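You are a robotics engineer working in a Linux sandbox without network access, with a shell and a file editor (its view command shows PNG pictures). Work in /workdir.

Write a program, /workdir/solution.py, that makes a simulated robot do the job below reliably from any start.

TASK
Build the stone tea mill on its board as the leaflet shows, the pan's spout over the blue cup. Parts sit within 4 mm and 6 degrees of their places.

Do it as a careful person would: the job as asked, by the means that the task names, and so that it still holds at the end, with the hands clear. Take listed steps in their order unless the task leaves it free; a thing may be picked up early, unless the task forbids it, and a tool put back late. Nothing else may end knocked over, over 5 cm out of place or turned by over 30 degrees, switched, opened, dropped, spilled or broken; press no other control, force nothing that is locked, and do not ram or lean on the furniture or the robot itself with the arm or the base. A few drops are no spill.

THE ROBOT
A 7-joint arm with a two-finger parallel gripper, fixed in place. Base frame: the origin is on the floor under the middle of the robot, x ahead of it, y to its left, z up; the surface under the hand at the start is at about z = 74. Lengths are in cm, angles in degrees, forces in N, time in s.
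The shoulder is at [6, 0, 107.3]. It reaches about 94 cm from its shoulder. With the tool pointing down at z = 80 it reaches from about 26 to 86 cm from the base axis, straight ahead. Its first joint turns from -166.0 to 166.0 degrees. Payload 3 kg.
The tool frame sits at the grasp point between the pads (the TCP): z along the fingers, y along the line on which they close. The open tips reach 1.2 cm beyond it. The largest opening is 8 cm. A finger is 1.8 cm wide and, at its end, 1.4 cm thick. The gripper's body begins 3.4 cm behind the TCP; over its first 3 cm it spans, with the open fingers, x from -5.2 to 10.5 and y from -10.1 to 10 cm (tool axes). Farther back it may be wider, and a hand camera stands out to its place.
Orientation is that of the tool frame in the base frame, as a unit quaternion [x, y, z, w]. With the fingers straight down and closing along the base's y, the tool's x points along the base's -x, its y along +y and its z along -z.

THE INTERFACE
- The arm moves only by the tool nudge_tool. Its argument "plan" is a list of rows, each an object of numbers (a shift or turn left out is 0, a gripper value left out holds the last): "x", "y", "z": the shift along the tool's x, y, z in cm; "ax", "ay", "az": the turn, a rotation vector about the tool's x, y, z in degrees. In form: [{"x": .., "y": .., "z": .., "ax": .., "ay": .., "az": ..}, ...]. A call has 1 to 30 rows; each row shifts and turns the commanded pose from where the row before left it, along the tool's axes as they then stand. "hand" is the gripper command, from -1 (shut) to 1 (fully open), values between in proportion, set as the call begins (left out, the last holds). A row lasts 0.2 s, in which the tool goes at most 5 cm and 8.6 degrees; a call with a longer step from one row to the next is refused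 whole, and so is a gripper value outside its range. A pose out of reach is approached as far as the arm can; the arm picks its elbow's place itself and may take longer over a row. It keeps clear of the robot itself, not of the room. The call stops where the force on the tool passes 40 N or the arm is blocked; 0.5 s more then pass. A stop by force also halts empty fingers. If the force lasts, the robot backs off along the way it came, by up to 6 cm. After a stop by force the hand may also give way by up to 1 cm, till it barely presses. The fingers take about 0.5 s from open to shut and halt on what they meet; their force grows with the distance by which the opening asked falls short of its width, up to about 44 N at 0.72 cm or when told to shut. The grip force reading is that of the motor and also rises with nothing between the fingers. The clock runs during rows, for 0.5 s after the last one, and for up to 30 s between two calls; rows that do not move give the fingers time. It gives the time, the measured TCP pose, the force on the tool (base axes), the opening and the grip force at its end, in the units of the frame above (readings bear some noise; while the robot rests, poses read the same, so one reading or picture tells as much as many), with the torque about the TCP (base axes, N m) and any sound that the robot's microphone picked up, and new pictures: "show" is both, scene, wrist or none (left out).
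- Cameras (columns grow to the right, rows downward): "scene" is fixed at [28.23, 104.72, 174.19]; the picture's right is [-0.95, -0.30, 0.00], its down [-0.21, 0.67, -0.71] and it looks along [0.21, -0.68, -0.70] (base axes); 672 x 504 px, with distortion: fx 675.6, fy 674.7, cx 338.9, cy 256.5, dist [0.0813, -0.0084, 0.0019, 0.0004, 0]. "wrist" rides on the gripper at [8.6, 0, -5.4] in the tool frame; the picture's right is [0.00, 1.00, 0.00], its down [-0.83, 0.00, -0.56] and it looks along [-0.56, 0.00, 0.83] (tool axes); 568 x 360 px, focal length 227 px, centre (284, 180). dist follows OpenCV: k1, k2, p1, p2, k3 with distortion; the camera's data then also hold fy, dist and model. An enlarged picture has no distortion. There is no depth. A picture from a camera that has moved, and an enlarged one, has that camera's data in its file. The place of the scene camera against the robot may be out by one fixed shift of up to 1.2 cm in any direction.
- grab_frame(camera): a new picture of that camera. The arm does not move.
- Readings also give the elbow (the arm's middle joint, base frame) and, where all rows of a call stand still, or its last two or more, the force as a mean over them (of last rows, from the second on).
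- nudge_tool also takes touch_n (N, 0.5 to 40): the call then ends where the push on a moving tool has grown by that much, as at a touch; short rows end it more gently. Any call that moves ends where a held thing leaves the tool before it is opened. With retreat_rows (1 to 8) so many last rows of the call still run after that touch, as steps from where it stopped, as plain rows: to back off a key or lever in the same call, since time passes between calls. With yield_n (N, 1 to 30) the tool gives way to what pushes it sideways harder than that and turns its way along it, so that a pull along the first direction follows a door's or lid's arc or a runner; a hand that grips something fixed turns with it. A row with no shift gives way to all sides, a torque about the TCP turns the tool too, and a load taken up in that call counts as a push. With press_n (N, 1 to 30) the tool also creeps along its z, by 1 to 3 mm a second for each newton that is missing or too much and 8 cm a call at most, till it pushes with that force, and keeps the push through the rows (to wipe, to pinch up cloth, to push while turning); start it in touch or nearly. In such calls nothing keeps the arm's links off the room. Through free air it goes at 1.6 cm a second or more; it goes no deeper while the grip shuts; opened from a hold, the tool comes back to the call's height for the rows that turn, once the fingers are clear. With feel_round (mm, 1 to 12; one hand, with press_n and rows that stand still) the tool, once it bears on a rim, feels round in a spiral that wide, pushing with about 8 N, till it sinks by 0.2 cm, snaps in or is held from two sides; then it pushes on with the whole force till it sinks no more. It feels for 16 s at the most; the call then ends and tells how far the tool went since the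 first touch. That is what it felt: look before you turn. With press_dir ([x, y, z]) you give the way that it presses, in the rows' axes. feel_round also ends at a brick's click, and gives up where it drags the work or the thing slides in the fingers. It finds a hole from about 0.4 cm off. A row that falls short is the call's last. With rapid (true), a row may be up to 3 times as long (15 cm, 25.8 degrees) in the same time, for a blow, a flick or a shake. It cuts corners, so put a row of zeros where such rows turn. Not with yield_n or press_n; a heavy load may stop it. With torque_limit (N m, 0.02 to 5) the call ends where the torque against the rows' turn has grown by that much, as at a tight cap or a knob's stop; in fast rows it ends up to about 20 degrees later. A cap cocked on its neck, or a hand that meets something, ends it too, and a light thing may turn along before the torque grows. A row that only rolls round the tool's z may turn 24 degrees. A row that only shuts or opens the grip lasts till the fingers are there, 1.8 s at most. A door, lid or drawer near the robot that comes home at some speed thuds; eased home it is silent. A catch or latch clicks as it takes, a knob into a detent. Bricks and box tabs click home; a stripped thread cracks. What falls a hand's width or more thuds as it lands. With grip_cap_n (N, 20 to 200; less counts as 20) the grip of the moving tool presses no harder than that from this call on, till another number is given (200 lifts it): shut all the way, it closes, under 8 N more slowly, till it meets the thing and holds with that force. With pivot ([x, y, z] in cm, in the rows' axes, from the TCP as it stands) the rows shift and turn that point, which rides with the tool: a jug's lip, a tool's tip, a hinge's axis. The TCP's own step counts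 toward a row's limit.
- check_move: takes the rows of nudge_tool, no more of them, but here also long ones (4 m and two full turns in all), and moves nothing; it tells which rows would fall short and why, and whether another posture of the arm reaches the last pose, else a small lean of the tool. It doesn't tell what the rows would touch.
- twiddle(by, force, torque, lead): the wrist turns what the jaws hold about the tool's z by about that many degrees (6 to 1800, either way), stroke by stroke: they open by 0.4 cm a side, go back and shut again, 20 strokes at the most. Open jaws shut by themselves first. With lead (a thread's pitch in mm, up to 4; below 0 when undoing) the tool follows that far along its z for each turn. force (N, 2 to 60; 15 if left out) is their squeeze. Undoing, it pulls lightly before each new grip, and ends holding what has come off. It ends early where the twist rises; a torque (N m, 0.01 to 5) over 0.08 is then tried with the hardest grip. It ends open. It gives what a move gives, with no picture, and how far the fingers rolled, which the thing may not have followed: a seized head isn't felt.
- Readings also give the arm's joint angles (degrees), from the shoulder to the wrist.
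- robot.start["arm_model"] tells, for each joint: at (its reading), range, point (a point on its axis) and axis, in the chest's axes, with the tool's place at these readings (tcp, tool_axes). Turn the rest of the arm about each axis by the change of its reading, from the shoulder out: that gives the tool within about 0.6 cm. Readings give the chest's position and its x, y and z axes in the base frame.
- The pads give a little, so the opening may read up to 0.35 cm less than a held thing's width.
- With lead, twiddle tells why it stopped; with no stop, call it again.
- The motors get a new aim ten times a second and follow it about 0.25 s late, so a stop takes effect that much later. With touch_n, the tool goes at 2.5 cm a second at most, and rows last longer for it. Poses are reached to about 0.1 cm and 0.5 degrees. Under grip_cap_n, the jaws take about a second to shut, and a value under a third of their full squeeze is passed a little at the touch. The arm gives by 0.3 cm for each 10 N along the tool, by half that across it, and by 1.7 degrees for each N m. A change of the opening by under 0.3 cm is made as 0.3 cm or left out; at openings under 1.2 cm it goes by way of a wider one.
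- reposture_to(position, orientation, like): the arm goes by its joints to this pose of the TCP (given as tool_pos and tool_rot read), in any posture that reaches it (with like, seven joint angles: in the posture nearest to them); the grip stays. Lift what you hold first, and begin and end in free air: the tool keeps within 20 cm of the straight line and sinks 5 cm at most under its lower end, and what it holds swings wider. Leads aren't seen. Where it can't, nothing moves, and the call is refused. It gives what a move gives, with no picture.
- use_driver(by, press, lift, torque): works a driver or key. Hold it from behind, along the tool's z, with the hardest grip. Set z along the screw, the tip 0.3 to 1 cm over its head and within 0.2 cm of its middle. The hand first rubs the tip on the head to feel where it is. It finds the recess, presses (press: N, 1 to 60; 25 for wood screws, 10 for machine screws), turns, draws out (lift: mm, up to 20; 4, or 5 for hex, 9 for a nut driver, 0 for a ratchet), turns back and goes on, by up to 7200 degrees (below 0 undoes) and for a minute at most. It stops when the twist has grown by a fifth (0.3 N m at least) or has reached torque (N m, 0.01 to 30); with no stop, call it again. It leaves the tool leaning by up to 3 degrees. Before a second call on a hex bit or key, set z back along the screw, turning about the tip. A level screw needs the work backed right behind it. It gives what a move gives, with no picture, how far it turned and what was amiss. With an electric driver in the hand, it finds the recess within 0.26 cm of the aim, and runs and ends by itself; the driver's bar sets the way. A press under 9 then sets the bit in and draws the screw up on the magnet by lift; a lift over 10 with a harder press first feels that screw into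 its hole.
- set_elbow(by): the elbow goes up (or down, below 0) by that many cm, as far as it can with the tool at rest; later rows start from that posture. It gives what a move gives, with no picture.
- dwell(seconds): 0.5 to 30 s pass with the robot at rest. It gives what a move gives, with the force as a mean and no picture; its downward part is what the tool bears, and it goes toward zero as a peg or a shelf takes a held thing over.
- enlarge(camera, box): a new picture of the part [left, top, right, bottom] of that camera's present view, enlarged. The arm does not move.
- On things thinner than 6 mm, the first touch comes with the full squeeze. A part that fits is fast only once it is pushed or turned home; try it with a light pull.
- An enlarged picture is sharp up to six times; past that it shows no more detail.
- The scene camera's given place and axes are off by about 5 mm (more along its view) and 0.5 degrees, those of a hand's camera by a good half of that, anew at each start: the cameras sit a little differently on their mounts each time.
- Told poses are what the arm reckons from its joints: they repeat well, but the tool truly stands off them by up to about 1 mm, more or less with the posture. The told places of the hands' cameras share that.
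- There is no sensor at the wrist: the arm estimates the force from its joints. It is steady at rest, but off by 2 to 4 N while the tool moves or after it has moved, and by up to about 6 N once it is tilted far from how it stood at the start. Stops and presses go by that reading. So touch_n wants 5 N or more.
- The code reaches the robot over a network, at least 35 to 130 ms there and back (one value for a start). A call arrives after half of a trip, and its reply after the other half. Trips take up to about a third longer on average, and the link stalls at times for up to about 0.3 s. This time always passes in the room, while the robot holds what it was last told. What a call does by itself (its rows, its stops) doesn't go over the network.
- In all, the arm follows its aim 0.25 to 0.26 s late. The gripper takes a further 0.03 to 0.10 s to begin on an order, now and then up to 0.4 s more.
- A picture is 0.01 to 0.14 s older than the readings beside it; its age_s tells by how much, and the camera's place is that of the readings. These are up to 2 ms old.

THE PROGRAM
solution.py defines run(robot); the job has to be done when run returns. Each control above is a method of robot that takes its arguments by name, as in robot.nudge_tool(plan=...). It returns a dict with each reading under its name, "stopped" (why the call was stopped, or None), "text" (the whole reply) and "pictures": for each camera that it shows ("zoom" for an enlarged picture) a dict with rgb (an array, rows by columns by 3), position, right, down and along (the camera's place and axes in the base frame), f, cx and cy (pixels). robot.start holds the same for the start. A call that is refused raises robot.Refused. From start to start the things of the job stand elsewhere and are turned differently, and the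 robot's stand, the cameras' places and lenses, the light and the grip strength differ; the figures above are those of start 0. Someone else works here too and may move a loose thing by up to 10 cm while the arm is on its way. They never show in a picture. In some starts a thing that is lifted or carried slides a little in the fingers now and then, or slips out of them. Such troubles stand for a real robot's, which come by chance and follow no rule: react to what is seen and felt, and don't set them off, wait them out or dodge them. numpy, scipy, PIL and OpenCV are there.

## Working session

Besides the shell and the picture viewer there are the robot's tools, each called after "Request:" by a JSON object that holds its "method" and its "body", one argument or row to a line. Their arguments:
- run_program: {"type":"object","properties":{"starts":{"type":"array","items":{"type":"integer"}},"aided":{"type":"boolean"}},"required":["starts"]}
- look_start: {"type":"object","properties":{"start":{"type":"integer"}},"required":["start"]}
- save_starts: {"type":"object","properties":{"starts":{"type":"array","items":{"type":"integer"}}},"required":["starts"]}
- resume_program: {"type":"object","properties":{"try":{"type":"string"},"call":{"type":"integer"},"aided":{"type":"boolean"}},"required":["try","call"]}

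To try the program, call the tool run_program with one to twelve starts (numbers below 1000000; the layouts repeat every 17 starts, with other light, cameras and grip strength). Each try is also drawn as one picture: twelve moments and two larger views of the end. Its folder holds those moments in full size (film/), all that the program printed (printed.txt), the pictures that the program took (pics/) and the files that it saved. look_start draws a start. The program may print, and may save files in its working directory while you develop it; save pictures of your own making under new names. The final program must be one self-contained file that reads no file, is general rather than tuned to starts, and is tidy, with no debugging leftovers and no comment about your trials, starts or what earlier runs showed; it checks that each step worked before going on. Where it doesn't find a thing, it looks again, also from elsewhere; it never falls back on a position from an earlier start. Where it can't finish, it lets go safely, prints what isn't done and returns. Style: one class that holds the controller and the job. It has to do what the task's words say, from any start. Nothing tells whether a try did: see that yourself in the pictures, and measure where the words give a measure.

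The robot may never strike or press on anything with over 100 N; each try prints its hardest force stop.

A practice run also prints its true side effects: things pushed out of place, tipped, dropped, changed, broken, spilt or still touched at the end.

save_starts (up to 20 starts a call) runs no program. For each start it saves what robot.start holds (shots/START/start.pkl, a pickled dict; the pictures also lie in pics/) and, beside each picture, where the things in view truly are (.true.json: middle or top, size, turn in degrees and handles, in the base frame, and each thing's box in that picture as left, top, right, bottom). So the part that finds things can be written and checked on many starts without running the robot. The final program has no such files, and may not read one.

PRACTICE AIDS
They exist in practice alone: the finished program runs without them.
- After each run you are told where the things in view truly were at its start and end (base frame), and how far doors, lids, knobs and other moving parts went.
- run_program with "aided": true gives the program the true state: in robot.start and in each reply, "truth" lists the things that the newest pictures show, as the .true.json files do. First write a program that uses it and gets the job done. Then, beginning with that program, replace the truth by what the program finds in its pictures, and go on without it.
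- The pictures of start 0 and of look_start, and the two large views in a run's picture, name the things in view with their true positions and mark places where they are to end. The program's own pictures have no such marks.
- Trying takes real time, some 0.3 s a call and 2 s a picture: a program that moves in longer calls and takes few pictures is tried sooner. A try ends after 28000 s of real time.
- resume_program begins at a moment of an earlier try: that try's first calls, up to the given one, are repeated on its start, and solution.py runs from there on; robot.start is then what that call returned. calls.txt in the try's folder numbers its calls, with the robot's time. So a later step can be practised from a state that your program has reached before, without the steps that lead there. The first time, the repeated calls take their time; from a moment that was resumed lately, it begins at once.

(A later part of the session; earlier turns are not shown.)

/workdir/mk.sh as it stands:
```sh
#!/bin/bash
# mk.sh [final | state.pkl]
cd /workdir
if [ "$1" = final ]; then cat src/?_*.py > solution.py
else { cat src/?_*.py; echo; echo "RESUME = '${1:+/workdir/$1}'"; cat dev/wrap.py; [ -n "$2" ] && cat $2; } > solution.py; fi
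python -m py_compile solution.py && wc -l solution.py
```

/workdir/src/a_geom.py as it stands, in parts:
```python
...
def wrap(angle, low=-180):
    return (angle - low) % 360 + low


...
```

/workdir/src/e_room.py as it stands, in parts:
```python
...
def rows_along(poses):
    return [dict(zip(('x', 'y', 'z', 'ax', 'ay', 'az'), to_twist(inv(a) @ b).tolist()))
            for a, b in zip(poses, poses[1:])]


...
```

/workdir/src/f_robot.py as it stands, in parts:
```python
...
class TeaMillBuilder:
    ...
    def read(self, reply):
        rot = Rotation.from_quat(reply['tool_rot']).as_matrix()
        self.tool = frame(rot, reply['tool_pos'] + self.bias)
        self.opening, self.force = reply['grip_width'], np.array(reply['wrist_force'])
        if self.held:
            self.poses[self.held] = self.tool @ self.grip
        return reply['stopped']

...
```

```bash
cd /workdir && cat src/e_room.py src/f_robot.py
```

```text
# ---------------------------------------------------------------- room to move

CELL, MARGINS = 0.25, (0.15, 0.5, 1.0, 1.6, 2.4)


def to_polar(tool):
    """A tool pose as bearing, radius, height, turn against the arm and lean."""
    arm, upright = tool[:2, 3] - SHOULDER[:2], tool @ DOWN
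    yaw = yaw_of(upright)
    lean = to_twist(turn('z', -yaw) @ upright)[3:5]
    return np.r_[heading(arm), np.linalg.norm(arm), tool[2, 3], wrap(yaw - heading(arm), -135), lean]


def from_polar(v):
    return (shift(*SHOULDER[:2]) @ turn('z', v[0]) @ shift(v[1], 0, v[2]) @ turn('z', v[3])
            @ from_twist([0, 0, 0, *v[4:], 0]) @ DOWN)


def eased(start, end, step):
    """Poses from one polar pose to another, slow at both ends."""
    poses = [from_polar(v) for v in np.linspace(start, end, 9)]
    length = 8 * max(max(way / step, angle / 7.5) for way, angle in map(apart, poses, poses[1:]))
    shares = (1 - np.cos(np.linspace(0, np.pi, int(1.6 * length) + 3))) / 2
    return [from_polar(start + share * (end - start)) for share in shares[1:] if length > 0.005]


def rows_along(poses):
    return [dict(zip(('x', 'y', 'z', 'ax', 'ay', 'az'), to_twist(inv(a) @ b).tolist()))
            for a, b in zip(poses, poses[1:])]


def wrist_of(tool):
    """The frame of the arm's wrist, which sits behind the hand and towards the elbow."""
    up, flange = -tool[:3, 2], apply(tool, (0, 0, -20.7))
    side = unit(np.cross(up, flange - SHOULDER - (0, 0, 25)))
    out = np.cross(side, up)
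    return frame(np.c_[out, side, up], flange - 8.8 * out)


def within_reach(tool):
    arm = tool[:2, 3] - SHOULDER[:2]
    return (YAW_RANGE[0] < wrap(yaw_of(tool @ DOWN) - heading(arm), -135) < YAW_RANGE[1]
            and 18 < np.linalg.norm(wrist_of(tool)[:3, 3] - SHOULDER) < REACH)


def cells(pts):
    return tuple(np.clip(np.round(pts[:, :2] / CELL).astype(int) + 480, 0, 959).T)


def make_relief(things):
    """A map of the heights of some things, with a layer grown by each of the margins."""
    heights = np.zeros((960, 960), np.float32)
    for shape, pose in things:
        pts = apply(pose, skin_of(shape))
        np.maximum.at(heights, cells(pts), pts[:, 2])
    layers = []
    for margin in MARGINS:
        disc = cv2.getStructuringElement(cv2.MORPH_ELLIPSE, (2 * round(margin / CELL) + 1,) * 2)
        layers.append(np.maximum(cv2.dilate(heights, disc) + margin, TABLE + 0.1))
    return np.dstack(layers)


def shortfall(relief, tool, load):
    """How far the hand, with more points in its frame, must rise to keep each margin."""
    pts = np.vstack([apply(tool, np.vstack([BODY_POINTS, load])),
                     apply(wrist_of(tool), WRIST_POINTS)])
    return (relief[cells(pts)] - pts[:, 2:]).max(0)


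def strain(relief, tool, load):
    """How cramped and awkward a pose of the tool is; infinite if it can't be had."""
    if not within_reach(tool):
        return np.inf
    cramped = shortfall(relief, tool, load) > 0
    polar = to_polar(tool)
    return (np.inf if cramped[0] else cramped @ (0, 8, 3, 1, 0.3)
            + np.linalg.norm(polar[4:]) / 7 + ((polar[3] - 30) / 150) ** 2)


def grips_of(part):
    """Poses of the tool on a part, each with how much it is disliked."""
    flips = (0, 180) if part.faces == 1 else (0,)
    return [(turn('z', spin) @ shift(*part.hold) @ turn('z', flip) @ turn('y', pitch) @ DOWN,
             100 * (flip > 0 and part.shape is CRANK))
            for spin in part.spins for flip in flips for pitch in (0, -10, 10, -20, 20, -30, 30)]


def turns_of(part):
    """The turns in which a part may go home."""
    return [turn('z', yaw) for yaw in range(0, 360, 360 // (part.faces or 24))]


# ---------------------------------------------------------------- the job

class TeaMillBuilder:
    """Controller and job.  A step that goes wrong raises RuntimeError and is tried anew."""

    def __init__(self, robot):
        self.robot = robot
        self.mount = MOUNT              # the camera's place on the tool
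        self.bias = np.zeros(3)         # of the told tool place against the camera's
        self.colour = None              # of the table
        self.poses = {}                 # of every thing that is known, by name
        self.mounted = []               # the parts that are on the mill
        self.held = None                # the part in the fingers
        self.grip = None                # and its pose in the tool's frame
        self.random = np.random.default_rng(0)
        self.read(robot.start)

    # ------------------------------------------------------------ moving

    def read(self, reply):
        rot = Rotation.from_quat(reply['tool_rot']).as_matrix()
        self.tool = frame(rot, reply['tool_pos'] + self.bias)
        self.opening, self.force = reply['grip_width'], np.array(reply['wrist_force'])
        if self.held:
            self.poses[self.held] = self.tool @ self.grip
        return reply['stopped']

    def others(self, *names):
        return [(SHAPES[name], pose) for name, pose in self.poses.items() if name not in names]

    def load(self):
        """Points of the fingers and of what they hold, in the tool's frame."""
        pts = hull(fingers(self.opening), 0.5)
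        if self.held:
            pts = np.vstack([pts, apply(self.grip, skin_of(SHAPES[self.held])[::11])])
        return pts

    def follow(self, poses, **options):
        """Lead the tool through some poses; tell why it stopped, if it did."""
        rows = rows_along([self.tool] + poses)
        for first in range(0, len(rows), 30):
            stopped = self.read(self.robot.nudge_tool(plan=rows[first:first + 30], **options))
            if stopped:
                return stopped
        return None

    def slide(self, goal, touch, step=0.5):
        """Go straight to a pose; tell whether a touch ended the move."""
        twist = to_twist(inv(self.tool) @ goal)
        count = int(max(np.linalg.norm(twist[:3]) / step, np.linalg.norm(twist[3:]) / 4)) + 1
        poses = [self.tool @ from_twist(twist * (i + 1) / count) for i in range(count)]
        return bool(self.follow(poses, touch_n=touch))

    def set_fingers(self, opening, squeeze=200):
        self.follow([self.tool], hand=opening / 4 - 1, grip_cap_n=squeeze)

    def route(self, goal):
        """Poses that lead up, round the shoulder and down to a goal, clear of everything."""
        start, end = to_polar(self.tool), to_polar(goal)
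        relief, load = make_relief(self.others(self.held)), self.load()
        if np.linalg.norm(goal[:3, 3] - self.tool[:3, 3]) > 15:
            relief = np.maximum(relief, TABLE + 7.5)    # in case something has been moved
        height = max(start[2], end[2], *(v[2] + shortfall(relief, from_polar(v), load)[3]
                                         for v in np.linspace(start, end, 60)))
        corners = [start, np.r_[start[:2], height, start[3:]], np.r_[end[:2], height, end[3:]], end]
        return [pose for a, b in zip(corners, corners[1:])
                for pose in eased(a, b, 3.5 if self.held else 4.8)]

    def can_follow(self, poses):
        some = [self.tool] + poses[::-1][::len(poses) // 25 + 1][::-1]
        return not poses or not self.robot.check_move(plan=rows_along(some))['would fall short']

    def travel(self, goals):
        """Go to the first of some poses that the arm can reach; give its index."""
        for index, goal in enumerate(goals[:12]):
            poses = self.route(goal)
            if self.can_follow(poses):
                stopped = self.follow(poses)
                if stopped or apart(self.tool, goal)[0] > 1:
                    raise RuntimeError(f'the arm did not arrive ({stopped})')
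                return index
        raise RuntimeError('out of reach')

    # ------------------------------------------------------------ looking

    def snap(self, box=None):
        """A view of the wrist camera, or of a part of its picture."""
        if box is None:
            picture = self.robot.grab_frame(camera='wrist')['pictures']['wrist']
        else:
            picture = self.robot.enlarge(camera='wrist', box=box)['pictures']['zoom']
        view = make_view(picture, self.mount, self.opening)
        self.bias += 0.3 * (view.tool - self.tool)[:3, 3]
        self.tool = view.tool
        return view

    def look(self, name):
        """A view that is enlarged round a thing."""
        pts = apply(self.poses[name], skin_of(SHAPES[name])[::11])
        pixels, depth = project(view_from(self.tool, self.mount, self.opening), pts)
        border = 1.2 * WRIST_F / np.median(depth)
        lo, hi = (pixels.min(0) - border).clip(0), np.minimum(pixels.max(0) + border, WRIST_SIZE)
        size = WRIST_SIZE * max(0.2, *(hi - lo) / WRIST_SIZE)
        if size[0] > 0.8 * WRIST_SIZE[0]:
            return self.snap()
        corner = np.clip((lo + hi - size) / 2, 0, WRIST_SIZE - size)
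        return self.snap(np.r_[corner, corner + size].astype(int).tolist())

    def scan(self):
        """The whole picture, and its steep half enlarged."""
        return [self.snap(box) for box in (None, [14, 0, 298, 180], [270, 0, 554, 180])]

    def viewpoints(self, point, bearing, distance, slant):
        """Tool poses that put the camera on a side of a point, at a slant from the vertical."""
        relief, load, poses = make_relief(self.others(self.held)), self.load(), []
        place = apply(shift(*point) @ turn('z', bearing) @ turn('y', slant), (0, 0, distance))
        for pitch in (0, -15, -30, 15):
            for swing in (0, 25, -25, 50, -50):
                tool = (shift(*place) @ turn('z', bearing + 180 + swing) @ turn('y', pitch) @ DOWN
                        @ shift(*-self.mount[:3, 3]))
                tool = shift(z=max(0, shortfall(relief, tool, load)[-1])) @ tool
                poses += [tool] * bool(within_reach(tool))
        return poses

    def near_side(self, name):
        """The middle of a thing, and the bearing from there to the robot."""
        middle = apply(self.poses[name], SHAPES[name].middle)
        return middle, heading(SHOULDER - middle)

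    def update(self, name, pose):
        """Note a thing's pose; what is mounted goes along with the board."""
        if name == 'board' and name in self.poses:
            for part in self.mounted:
                self.poses[part] = pose @ inv(self.poses[name]) @ self.poses[part]
        self.poses[name] = pose

    def measure(self, name, slack=(1, 1, 0.05, 0.01, 0.01, 4)):
        """Refine a thing's pose from where the camera is; tell whether it was seen."""
        found = fit(SHAPES[name], self.poses[name], [self.look(name)], np.array(slack),
                    self.others(name), reach=0.6)
        if found.quality < 0.25:
            return False
        self.update(name, found.pose)
        return True

    def measure_grip(self):
        """Measure how the held part sits in the fingers."""
        view, shape = self.look(self.held), SHAPES[self.held]
        found = fit(shape, view.tool @ self.grip, [view], np.array([0.5, 0.1, 0.5, 3, 6, 3]),
                    axes=view.tool, reach=0.4)
        if found.quality < 0.2:
            raise RuntimeError('it is not in the fingers as it was')
        self.grip, self.poses[self.held] = inv(view.tool) @ found.pose, found.pose

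    def find(self, name, views, centre, reach):
        """Search some views for a thing; tell whether it was found."""
        found = search(SHAPES[name], [shift(z=TABLE)], views, self.colour, centre, reach,
                       self.others(name))
        if found is None or found.merit < 0.17:
            return False
        self.update(name, found.pose)
        return True

    def sweep(self, bearing, rings):
        """Views from high above the table, along some arcs round the shoulder."""
        views = []
        for radius, swings in rings:
            for swing in swings:
                with suppress(RuntimeError):
                    self.travel([from_polar([bearing + swing, radius, TABLE + 32, 0, 0, 0])])
                    views += self.scan()
        return views

    def survey(self):
        """Find the board, calibrate the camera on it and find everything else."""
        scene = self.robot.start['pictures']['scene']
        eye, along = np.array(scene['position']), np.array(scene['along'])
        centre = eye + along * (TABLE - eye[2]) / along[2]
        bearing = heading(centre - SHOULDER)
        views = self.sweep(bearing, SWEEP)
        self.colour = table_colour(views)
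        if not self.find('board', views, centre, 45):
            raise RuntimeError('the board was not found')
        board = self.poses['board']
        self.find('leaflet', views, apply(board, (0, 30, 0)), 30)
        middle, side = self.near_side('board')
        close = []
        for swing in (-80, 0, 90):
            with suppress(RuntimeError):
                self.travel(self.viewpoints(middle, side + swing, 25, 30))
                close.append(self.snap())
        self.mount, self.poses['board'] = calibrate(close + views, board, [])
        views += close
        self.find('leaflet', views, apply(board, (0, 30, 0)), 30)
        for name in SEARCH_ORDER:
            if not self.find(name, views, middle, 65):
                print(f'{name} was not found')

    def seek(self, name):
        """Look for a thing that is not where it was, from ever more places."""
        middle, side = self.near_side(name)
        views = []
        for swing in (0, -70, 70):
            with suppress(RuntimeError):
                self.travel(self.viewpoints(middle, side + swing, 30, 22))
                views += self.scan()
            if swing and self.find(name, views, middle, 16):
                return
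        middle, side = self.near_side('board')
        if not self.find(name, views + self.sweep(side + 180, SWEEP), middle, 65):
            raise RuntimeError('not found')

    def find_socket(self):
        """Go round the runner till its socket shows."""
        name = 'runner stone'
        middle, side = self.near_side(name)
        for swing in (0, -80, 80, 160, -130, 40, -40, 120):
            with suppress(RuntimeError):
                self.travel(self.viewpoints(middle, side + swing, 20, 45))
                if not self.measure(name):
                    self.seek(name)
                    return self.find_socket()
                pose = face_socket(self.poses[name], self.look(name), self.others(name))
                if pose is not None:
                    self.poses[name] = pose
                    self.measure(name)
                    return
        raise RuntimeError('its socket was not found')

    # ------------------------------------------------------------ handling

    def home_of(self, name):
        return self.poses[PARTS[name].on] @ PARTS[name].home

    def plan(self, name):
        """Grips that have room both where a part is and where it goes, the best first."""
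        part, relief = PARTS[name], make_relief(self.others(name))
        load = hull(fingers(part.gap), 0.5)
        homes = [self.home_of(name) @ turned for turned in turns_of(part)]
        picks = [(strain(relief, self.poses[name] @ grip, load) + dislike, grip)
                 for grip, dislike in grips_of(part)]
        plans = []
        for cost, grip in sorted(picks, key=itemgetter(0)):
            if cost == np.inf or len(plans) > 11 and cost > min(plan[0] for plan in plans):
                break
            cost += min(strain(relief, home @ grip, load) for home in homes)
            plans += [(cost, grip)] * int(cost < np.inf)
        return [grip for _, grip in sorted(plans, key=itemgetter(0))]

    def pick(self, name):
        part = PARTS[name]
        self.set_fingers(part.gap)
        for _ in range(4):
            if part.shape is RUNNER:
                self.find_socket()
            planned, grips = self.poses[name], self.plan(name)
            rise = shift(z=part.shape.hi[2] - part.hold[2] + 3.5)
            grip = grips[self.travel([rise @ planned @ grip for grip in grips])]
            if not self.measure(name):
                self.seek(name)
            elif apart(planned, self.poses[name])[0] < 0.8:
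                break
        else:
            raise RuntimeError('it could not be pinned down')
        goal = self.poses[name] @ grip
        if self.slide(shift(z=-1.5) @ rise @ goal, 8) or self.slide(goal, 8):
            raise RuntimeError('the fingers met something')
        before = self.poses[name]
        if not self.measure(name) or apart(before, self.poses[name])[0] > 0.3:
            raise RuntimeError('it has moved')
        self.set_fingers(0, part.squeeze)
        if abs(self.opening - part.width) > 0.5:
            raise RuntimeError('the fingers missed it')
        self.held, self.grip = name, inv(self.tool) @ self.poses[name]
        self.measure_grip()
        self.follow(eased(to_polar(self.tool), to_polar(shift(z=3) @ self.tool), 1))
        self.measure_grip()

    def peek(self, name, tool):
        """Tool poses near a given one from which a thing shows past the held part."""
        relief, load, scored = make_relief(self.others(self.held)), self.load(), []
        for x, y in product((0, 4, 8, -5), (0, -6, 6, -12, 12)):
            pose = frame(pos=tool[:3, :2] @ (-x, y) * (1, 1, 0)) @ tool
            pose = shift(z=max(0, shortfall(relief, pose, load)[3])) @ pose
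            things = self.others(name, self.held) + [(SHAPES[self.held], pose @ self.grip)]
            view = view_from(pose, self.mount, self.opening)
            count = len(edges_in_sight(view, SHAPES[name], self.poses[name], things))
            if within_reach(pose):
                scored.append((count / (25 + apart(pose, tool)[0]), pose))
        return [pose for _, pose in sorted(scored, key=itemgetter(0), reverse=True)]

    def place(self, name):
        part, relief = PARTS[name], make_relief(self.others(name))
        load = hull(fingers(part.gap), 0.5)
        turned = min(turns_of(part), key=lambda turned: strain(
            relief, self.home_of(name) @ turned @ inv(self.grip), load))

        def tool_at(short, rise=0):
            """The tool's pose with the part so far short of home, and so far over that."""
            return (shift(z=rise) @ self.home_of(name) @ turned @ shift(*-short * part.way)
                    @ inv(self.grip))

        self.travel(self.peek(part.on, tool_at(part.entry + 0.5, 1.5)))
        self.measure_grip()
        if not self.measure(part.on):
            self.seek('board')
            raise RuntimeError(f'the {part.on} was not where it had been')
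        self.travel([tool_at(part.entry + 0.5, 1.5)])
        self.measure_grip()
        if self.slide(tool_at(part.entry + 0.3), 6):
            raise RuntimeError('it met something')
        self.slide(tool_at(-0.3), 6, 0.25)
        short = -to_twist(inv(self.home_of(name) @ turned) @ self.poses[name])[:3] @ part.way
        if short > 0.2:
            self.slide(tool_at(part.entry + 0.5), 20)
            raise RuntimeError(f'it stopped {short:.2f} short')
        self.held = None
        self.poses[name] = self.home_of(name) @ (np.eye(4) if part.faces != 1 else turned)
        self.set_fingers(part.gap)
        rise = shift(z=part.shape.hi[2] - part.hold[2] + 3.5)
        self.follow(eased(to_polar(self.tool), to_polar(rise @ self.tool), 1.5))
        self.measure(name, (0.3, 0.3, 0.3, 3, 3, 4))
        self.mounted.append(name)

    def build(self):
        self.survey()
        for name in [name for name in PARTS if name not in self.mounted]:
            for _ in range(3):
                try:
                    if not self.held:
                        self.pick(name)
                    self.place(name)
                    break
                except RuntimeError as trouble:
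                    print(f'{name}: {trouble}')
            else:
                return


def run(robot):
    TeaMillBuilder(robot).build()
```

```bash
cd /workdir && cat dev/wrap.py dev/env.py dev/viz.py
```

```text
# ======== development wrapper
import pickle, os, time as _time, traceback
np.set_printoptions(precision=2, suppress=True, linewidth=200)
_EV = []; _OUT = open('log.txt', 'w'); _S = Record(n=0, truth=[], b=None, depth=0, t=0)
_NAMES = {id(v): k for k, v in globals().items() if isinstance(v, Record) and hasattr(v, 'solid')}
_TRUE = {'mill leg':'LEG','powder cup':'CUP','mill seat':'SEAT','copper pan':'PAN','bed stone':'BED','runner stone':'RUNNER','crank arm':'CRANK','crank handle':'HANDLE','hopper':'HOPPER','mill brush':'BRUSH','peg rack':'RACK','mill board':'BOARD','leaflet':'LEAFLET'}
def _log(*a): print(f'{_S.n:3d}', ' ' * _S.depth, *a, file=_OUT, flush=True)
_print = print
def print(*a, **k):
    if 'file' not in k: _log('PRINT', *a); a = (f'[{_S.n}]',) + a
    _print(*a, **k)
class _Proxy:
    def __init__(s, r): s._r = r; s.start = r.start; s.Refused = r.Refused; _S.truth = r.start.get('truth') or []
    def __getattr__(s, name):
        f = getattr(s._r, name)
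        def g(**kw):
            _S.n += 1
            r = f(**kw)
            if r.get('truth') is not None: _S.truth = r['truth']
            _S.t = r.get('time', _S.t)
            if name == 'check_move' and r['would fall short']: _log('check_move', r['text'][:300])
            if name == 'nudge_tool' and (r['stopped'] or len(kw) > 1):
                _log('nudge', len(kw['plan']), {k: np.round(v, 2).tolist() for k, v in kw.items() if k != 'plan'}, 'pos', np.array(r['tool_pos']), 'F', np.array(r['wrist_force']), 'T', np.array(r['torque']), 'w', r['grip_width'], r['finger_force'], str(r['stopped'] or '')[:110])
            for k in r:
                if 'sound' in k or 'heard' in k: _log('SOUND', r[k])
            return r
        return g
_make_view = make_view
def make_view(p, m, o):
    v = _make_view(p, m, o); v.n = _S.n; _EV.append(('view', _S.n, o)); return v
def _against_truth(shape, pose):
    n = _NAMES[id(shape)]; mid = apply(pose, shape.middle)
    T = [t for t in _S.truth if _TRUE.get(t['name']) == n]
    if not T: return ''
    t = min(T, key=lambda t: np.linalg.norm(mid - t['centre']))
    ye = '' if shape.round and n != 'RUNNER' else ' yaw %.1f' % wrap(yaw_of(pose) - t['yaw'] - 180 * (n == 'CRANK'))
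    return f"| vs truth {mid - t['centre']}{ye} tilt {t['tilt']}"
_fit = fit; _search = search; _S.quiet = 0
def fit(shape, pose, views, slack, others=(), axes=None, **k):
    f = _fit(shape, pose, views, slack, others, axes, **k)
    if not _S.quiet:
        ax = frame(pos=apply(pose, shape.middle)) if axes is None else axes
        _log('fit', _NAMES[id(shape)], 'q %.2f n %d' % (f.quality, f.count), 'moved', to_twist(inv(ax) @ f.pose @ inv(pose) @ ax), _against_truth(shape, f.pose))
        _EV.append(('fit', _S.n, _NAMES[id(shape)], pose, f.pose, [v.n for v in views], [(_NAMES[id(s)], p) for s, p in others], _S.b.mount, slack, axes))
    return f
def search(shape, *a, **k):
    _S.quiet += 1; f = _search(shape, *a, **k); _S.quiet -= 1
    _log('search', _NAMES[id(shape)], *(['none'] if f is None else ['q %.2f tint %.2f merit %.2f' % (f.quality, f.tint, f.merit), apply(f.pose, shape.middle), 'yaw %.0f lean %.0f' % (yaw_of(f.pose), lean_of(f.pose))]))
    return f
def _traced(name):
    f = getattr(TeaMillBuilder, name)
    def g(s, *a, **k):
        _log(name, *[x for x in a if isinstance(x, str)], 't=%.0f' % _S.t, 'polar', to_polar(s.tool).round(0)); _S.depth += 1
        pickle.dump({k: v for k, v in vars(s).items() if k != 'robot'}, open(f'state_{_S.n:03d}.pkl', 'wb')) if name in ('pick', 'place') else None
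        try: return f(s, *a, **k)
        finally: _S.depth -= 1
    setattr(TeaMillBuilder, name, g)
for _n in 'survey seek find_socket pick place insert set_down check recover'.split():
    if hasattr(TeaMillBuilder, _n): _traced(_n)
def run(robot):
    t0 = _time.time()
    b = _S.b = TeaMillBuilder(_Proxy(robot))
    try:
        if RESUME:
            _S.n = int(RESUME[-7:-4]); vars(b).update(pickle.load(open(RESUME, 'rb')))
            b.survey = lambda: None
        b.build()
    except BaseException:
        _log(traceback.format_exc()); raise
    finally:
        pickle.dump(_EV, open('events.pkl', 'wb')); _log('real %.0f s' % (_time.time() - t0), 'mount', to_twist(inv(MOUNT) @ b.mount))
exec(''.join(open(f'/workdir/src/{n}.py').read() for n in('a_geom','b_things','c_vision','d_search','e_room','f_robot'))); exec(open('/workdir/dev/viz.py').read())
import glob,json,pickle,time
from PIL import Image
np.set_printoptions(precision=3,suppress=True,linewidth=200)
def pic(f):
    p=json.load(open(f[:-4]+'.json')); p['rgb']=np.array(Image.open(f).convert('RGB')); return p
def rgb_of(v): return np.clip(np.exp(v.colour@np.linalg.inv(OPPONENT))-25,0,255).astype(np.uint8)
def overlay(v,items,tol=.04,im=None,gain=1.0):
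    im=np.clip(rgb_of(v)*float(gain),0,255).astype(np.uint8) if im is None else im
    for shape,pose,others in items:
        e=shape.edges if others is None else edges_in_sight(v,shape,pose,others)
        if len(e)<2: continue
        pts,ways,off,sc=match_edges(v,pose,e,tol)
        for a,s in zip(project(v,pts)[0],sc): cv2.circle(im,tuple(int(c) for c in np.round(a*16)),11,(0,255,0) if s>.3 else (255,0,255),-1,cv2.LINE_AA,4)
    return im
def sheet(ims,out='/workdir/m.png',cols=3):
    ims=list(ims)
    while len(ims)%cols: ims.append(ims[0]*0)
    Image.fromarray(np.vstack([np.hstack(ims[i:i+cols]) for i in range(0,len(ims),cols)])).save(out)
TRUE={'mill leg':'LEG','powder cup':'CUP','mill seat':'SEAT','copper pan':'PAN','bed stone':'BED','runner stone':'RUNNER','crank arm':'CRANK','crank handle':'HANDLE','hopper':'HOPPER','mill brush':'BRUSH','peg rack':'RACK','mill board':'BOARD','leaflet':'LEAFLET'}
def true_pose(t):
    n=TRUE[t['name']]; sh=globals()[n]
    p=shift(*t['centre'][:2],t['foot_top_z'][0])@turn('z',t['yaw']+(180 if n=='CRANK' else 0))
    if n=='LEAFLET': return n,sh,p
    return n,sh,p@shift(-sh.middle[0],-sh.middle[1])
def load(run):
    D=pickle.load(open(f'{run}/data.pkl','rb')); T={}
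    for tr in [D['truth']]+[d['truth'] or [] for d in D['data']]:
        for t in tr:
            if t['name'] in TRUE: T[t['name'],tuple(np.round(t['centre']))]=t
    V={}
    for d in D['data']: V.setdefault(d['tag'],[]).append(make_view(d['pic'],MOUNT,8))
    return V,[true_pose(t) for t in T.values()]
RUNS=sorted(glob.glob('/workdir/runs/009_*')+glob.glob('/workdir/runs/010_*'),key=lambda f:int(f.split('start')[1]))
```

```bash
cd /workdir && python - <<'E'
import re
p='src/f_robot.py'; s=open(p).read()
s=s.replace("return not poses or not self.robot.check_move(plan=rows_along(some))['would fall short']","return not poses or 'would fall short' not in self.robot.check_move(plan=rows_along(some))")
open(p,'w').write(s)
p='dev/wrap.py'; s=open(p).read()
s=s.replace("r['would fall short']:","'would fall short' in r:")
open(p,'w').write(s)
E
./mk.sh
```

```text
1113 solution.py
```

Request:
{"method": "run_program", "body": {
  "starts": [0],
  "aided": true
}}

```text
start 0: the program ran to its end; ended at 508 s after 396 calls; force stops 0; side effects: none; picture: runs/014_start0/film.png
truly, at the start (base frame, cm): mill leg middle [74.0, -3.8, 78.3], turned -165.0 degrees; mill leg middle [59.1, -2.2, 78.3], turned 147.0 degrees; mill leg middle [45.2, 5.1, 78.3], turned -104.0 degrees; mill leg middle [49.3, -1.2, 78.3], turned -112.0 degrees; powder cup middle [70.8, 28.2, 76.5], turned -42.0 degrees; mill seat middle [51.3, 37.9, 75.8], turned -20.0 degrees; copper pan middle [70.0, 42.1, 75.1], turned -9.0 degrees; bed stone middle [52.4, 53.1, 76.9], turned -114.0 degrees; runner stone middle [73.9, 5.9, 76.1], turned -18.0 degrees; crank arm middle [76.2, -13.1, 74.6], turned -57.0 degrees; crank handle middle [46.8, -9.8, 76.8], turned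 1.0 degrees; hopper middle [63.9, -9.4, 75.8], turned 20.0 degrees; mill brush middle [53.6, -29.3, 79.7], turned -90.0 degrees; peg rack middle [53.6, -19.3, 75.0], turned -90.0 degrees
truly, at the end (base frame, cm): mill leg middle [61.5, 16.1, 79.4], turned -179.0 degrees; mill leg middle [53.5, 24.1, 79.4], turned -61.0 degrees; mill leg middle [61.5, 24.1, 79.4], turned -134.0 degrees; mill leg middle [53.5, 16.1, 79.4], turned -90.0 degrees; powder cup middle [57.5, 9.2, 77.4], turned 46.0 degrees; mill seat middle [57.6, 20.1, 84.2], turned 0.0 degrees; copper pan middle [57.6, 18.7, 84.9], turned -91.0 degrees; bed stone middle [57.6, 20.2, 87.0], turned -149.0 degrees; runner stone middle [57.8, 20.2, 89.5], turned 179.0 degrees; crank arm middle [52.1, 20.3, 89.3], turned -179.0 degrees; crank handle middle [50.0, 20.2, 91.4], turned 15.0 degrees; hopper middle [57.8, 20.2, 92.2], turned 49.0 degrees; mill brush middle [61.8, 4.4, 80.0], turned -29.0 degrees; mill board middle [57.5, 14.3, 75.2], turned -90.0 degrees; peg rack middle [53.6, -19.3, 75.0], turned -90.0 degrees; leaflet middle [95.9, 14.7, 87.3], turned -95.0 degrees
```

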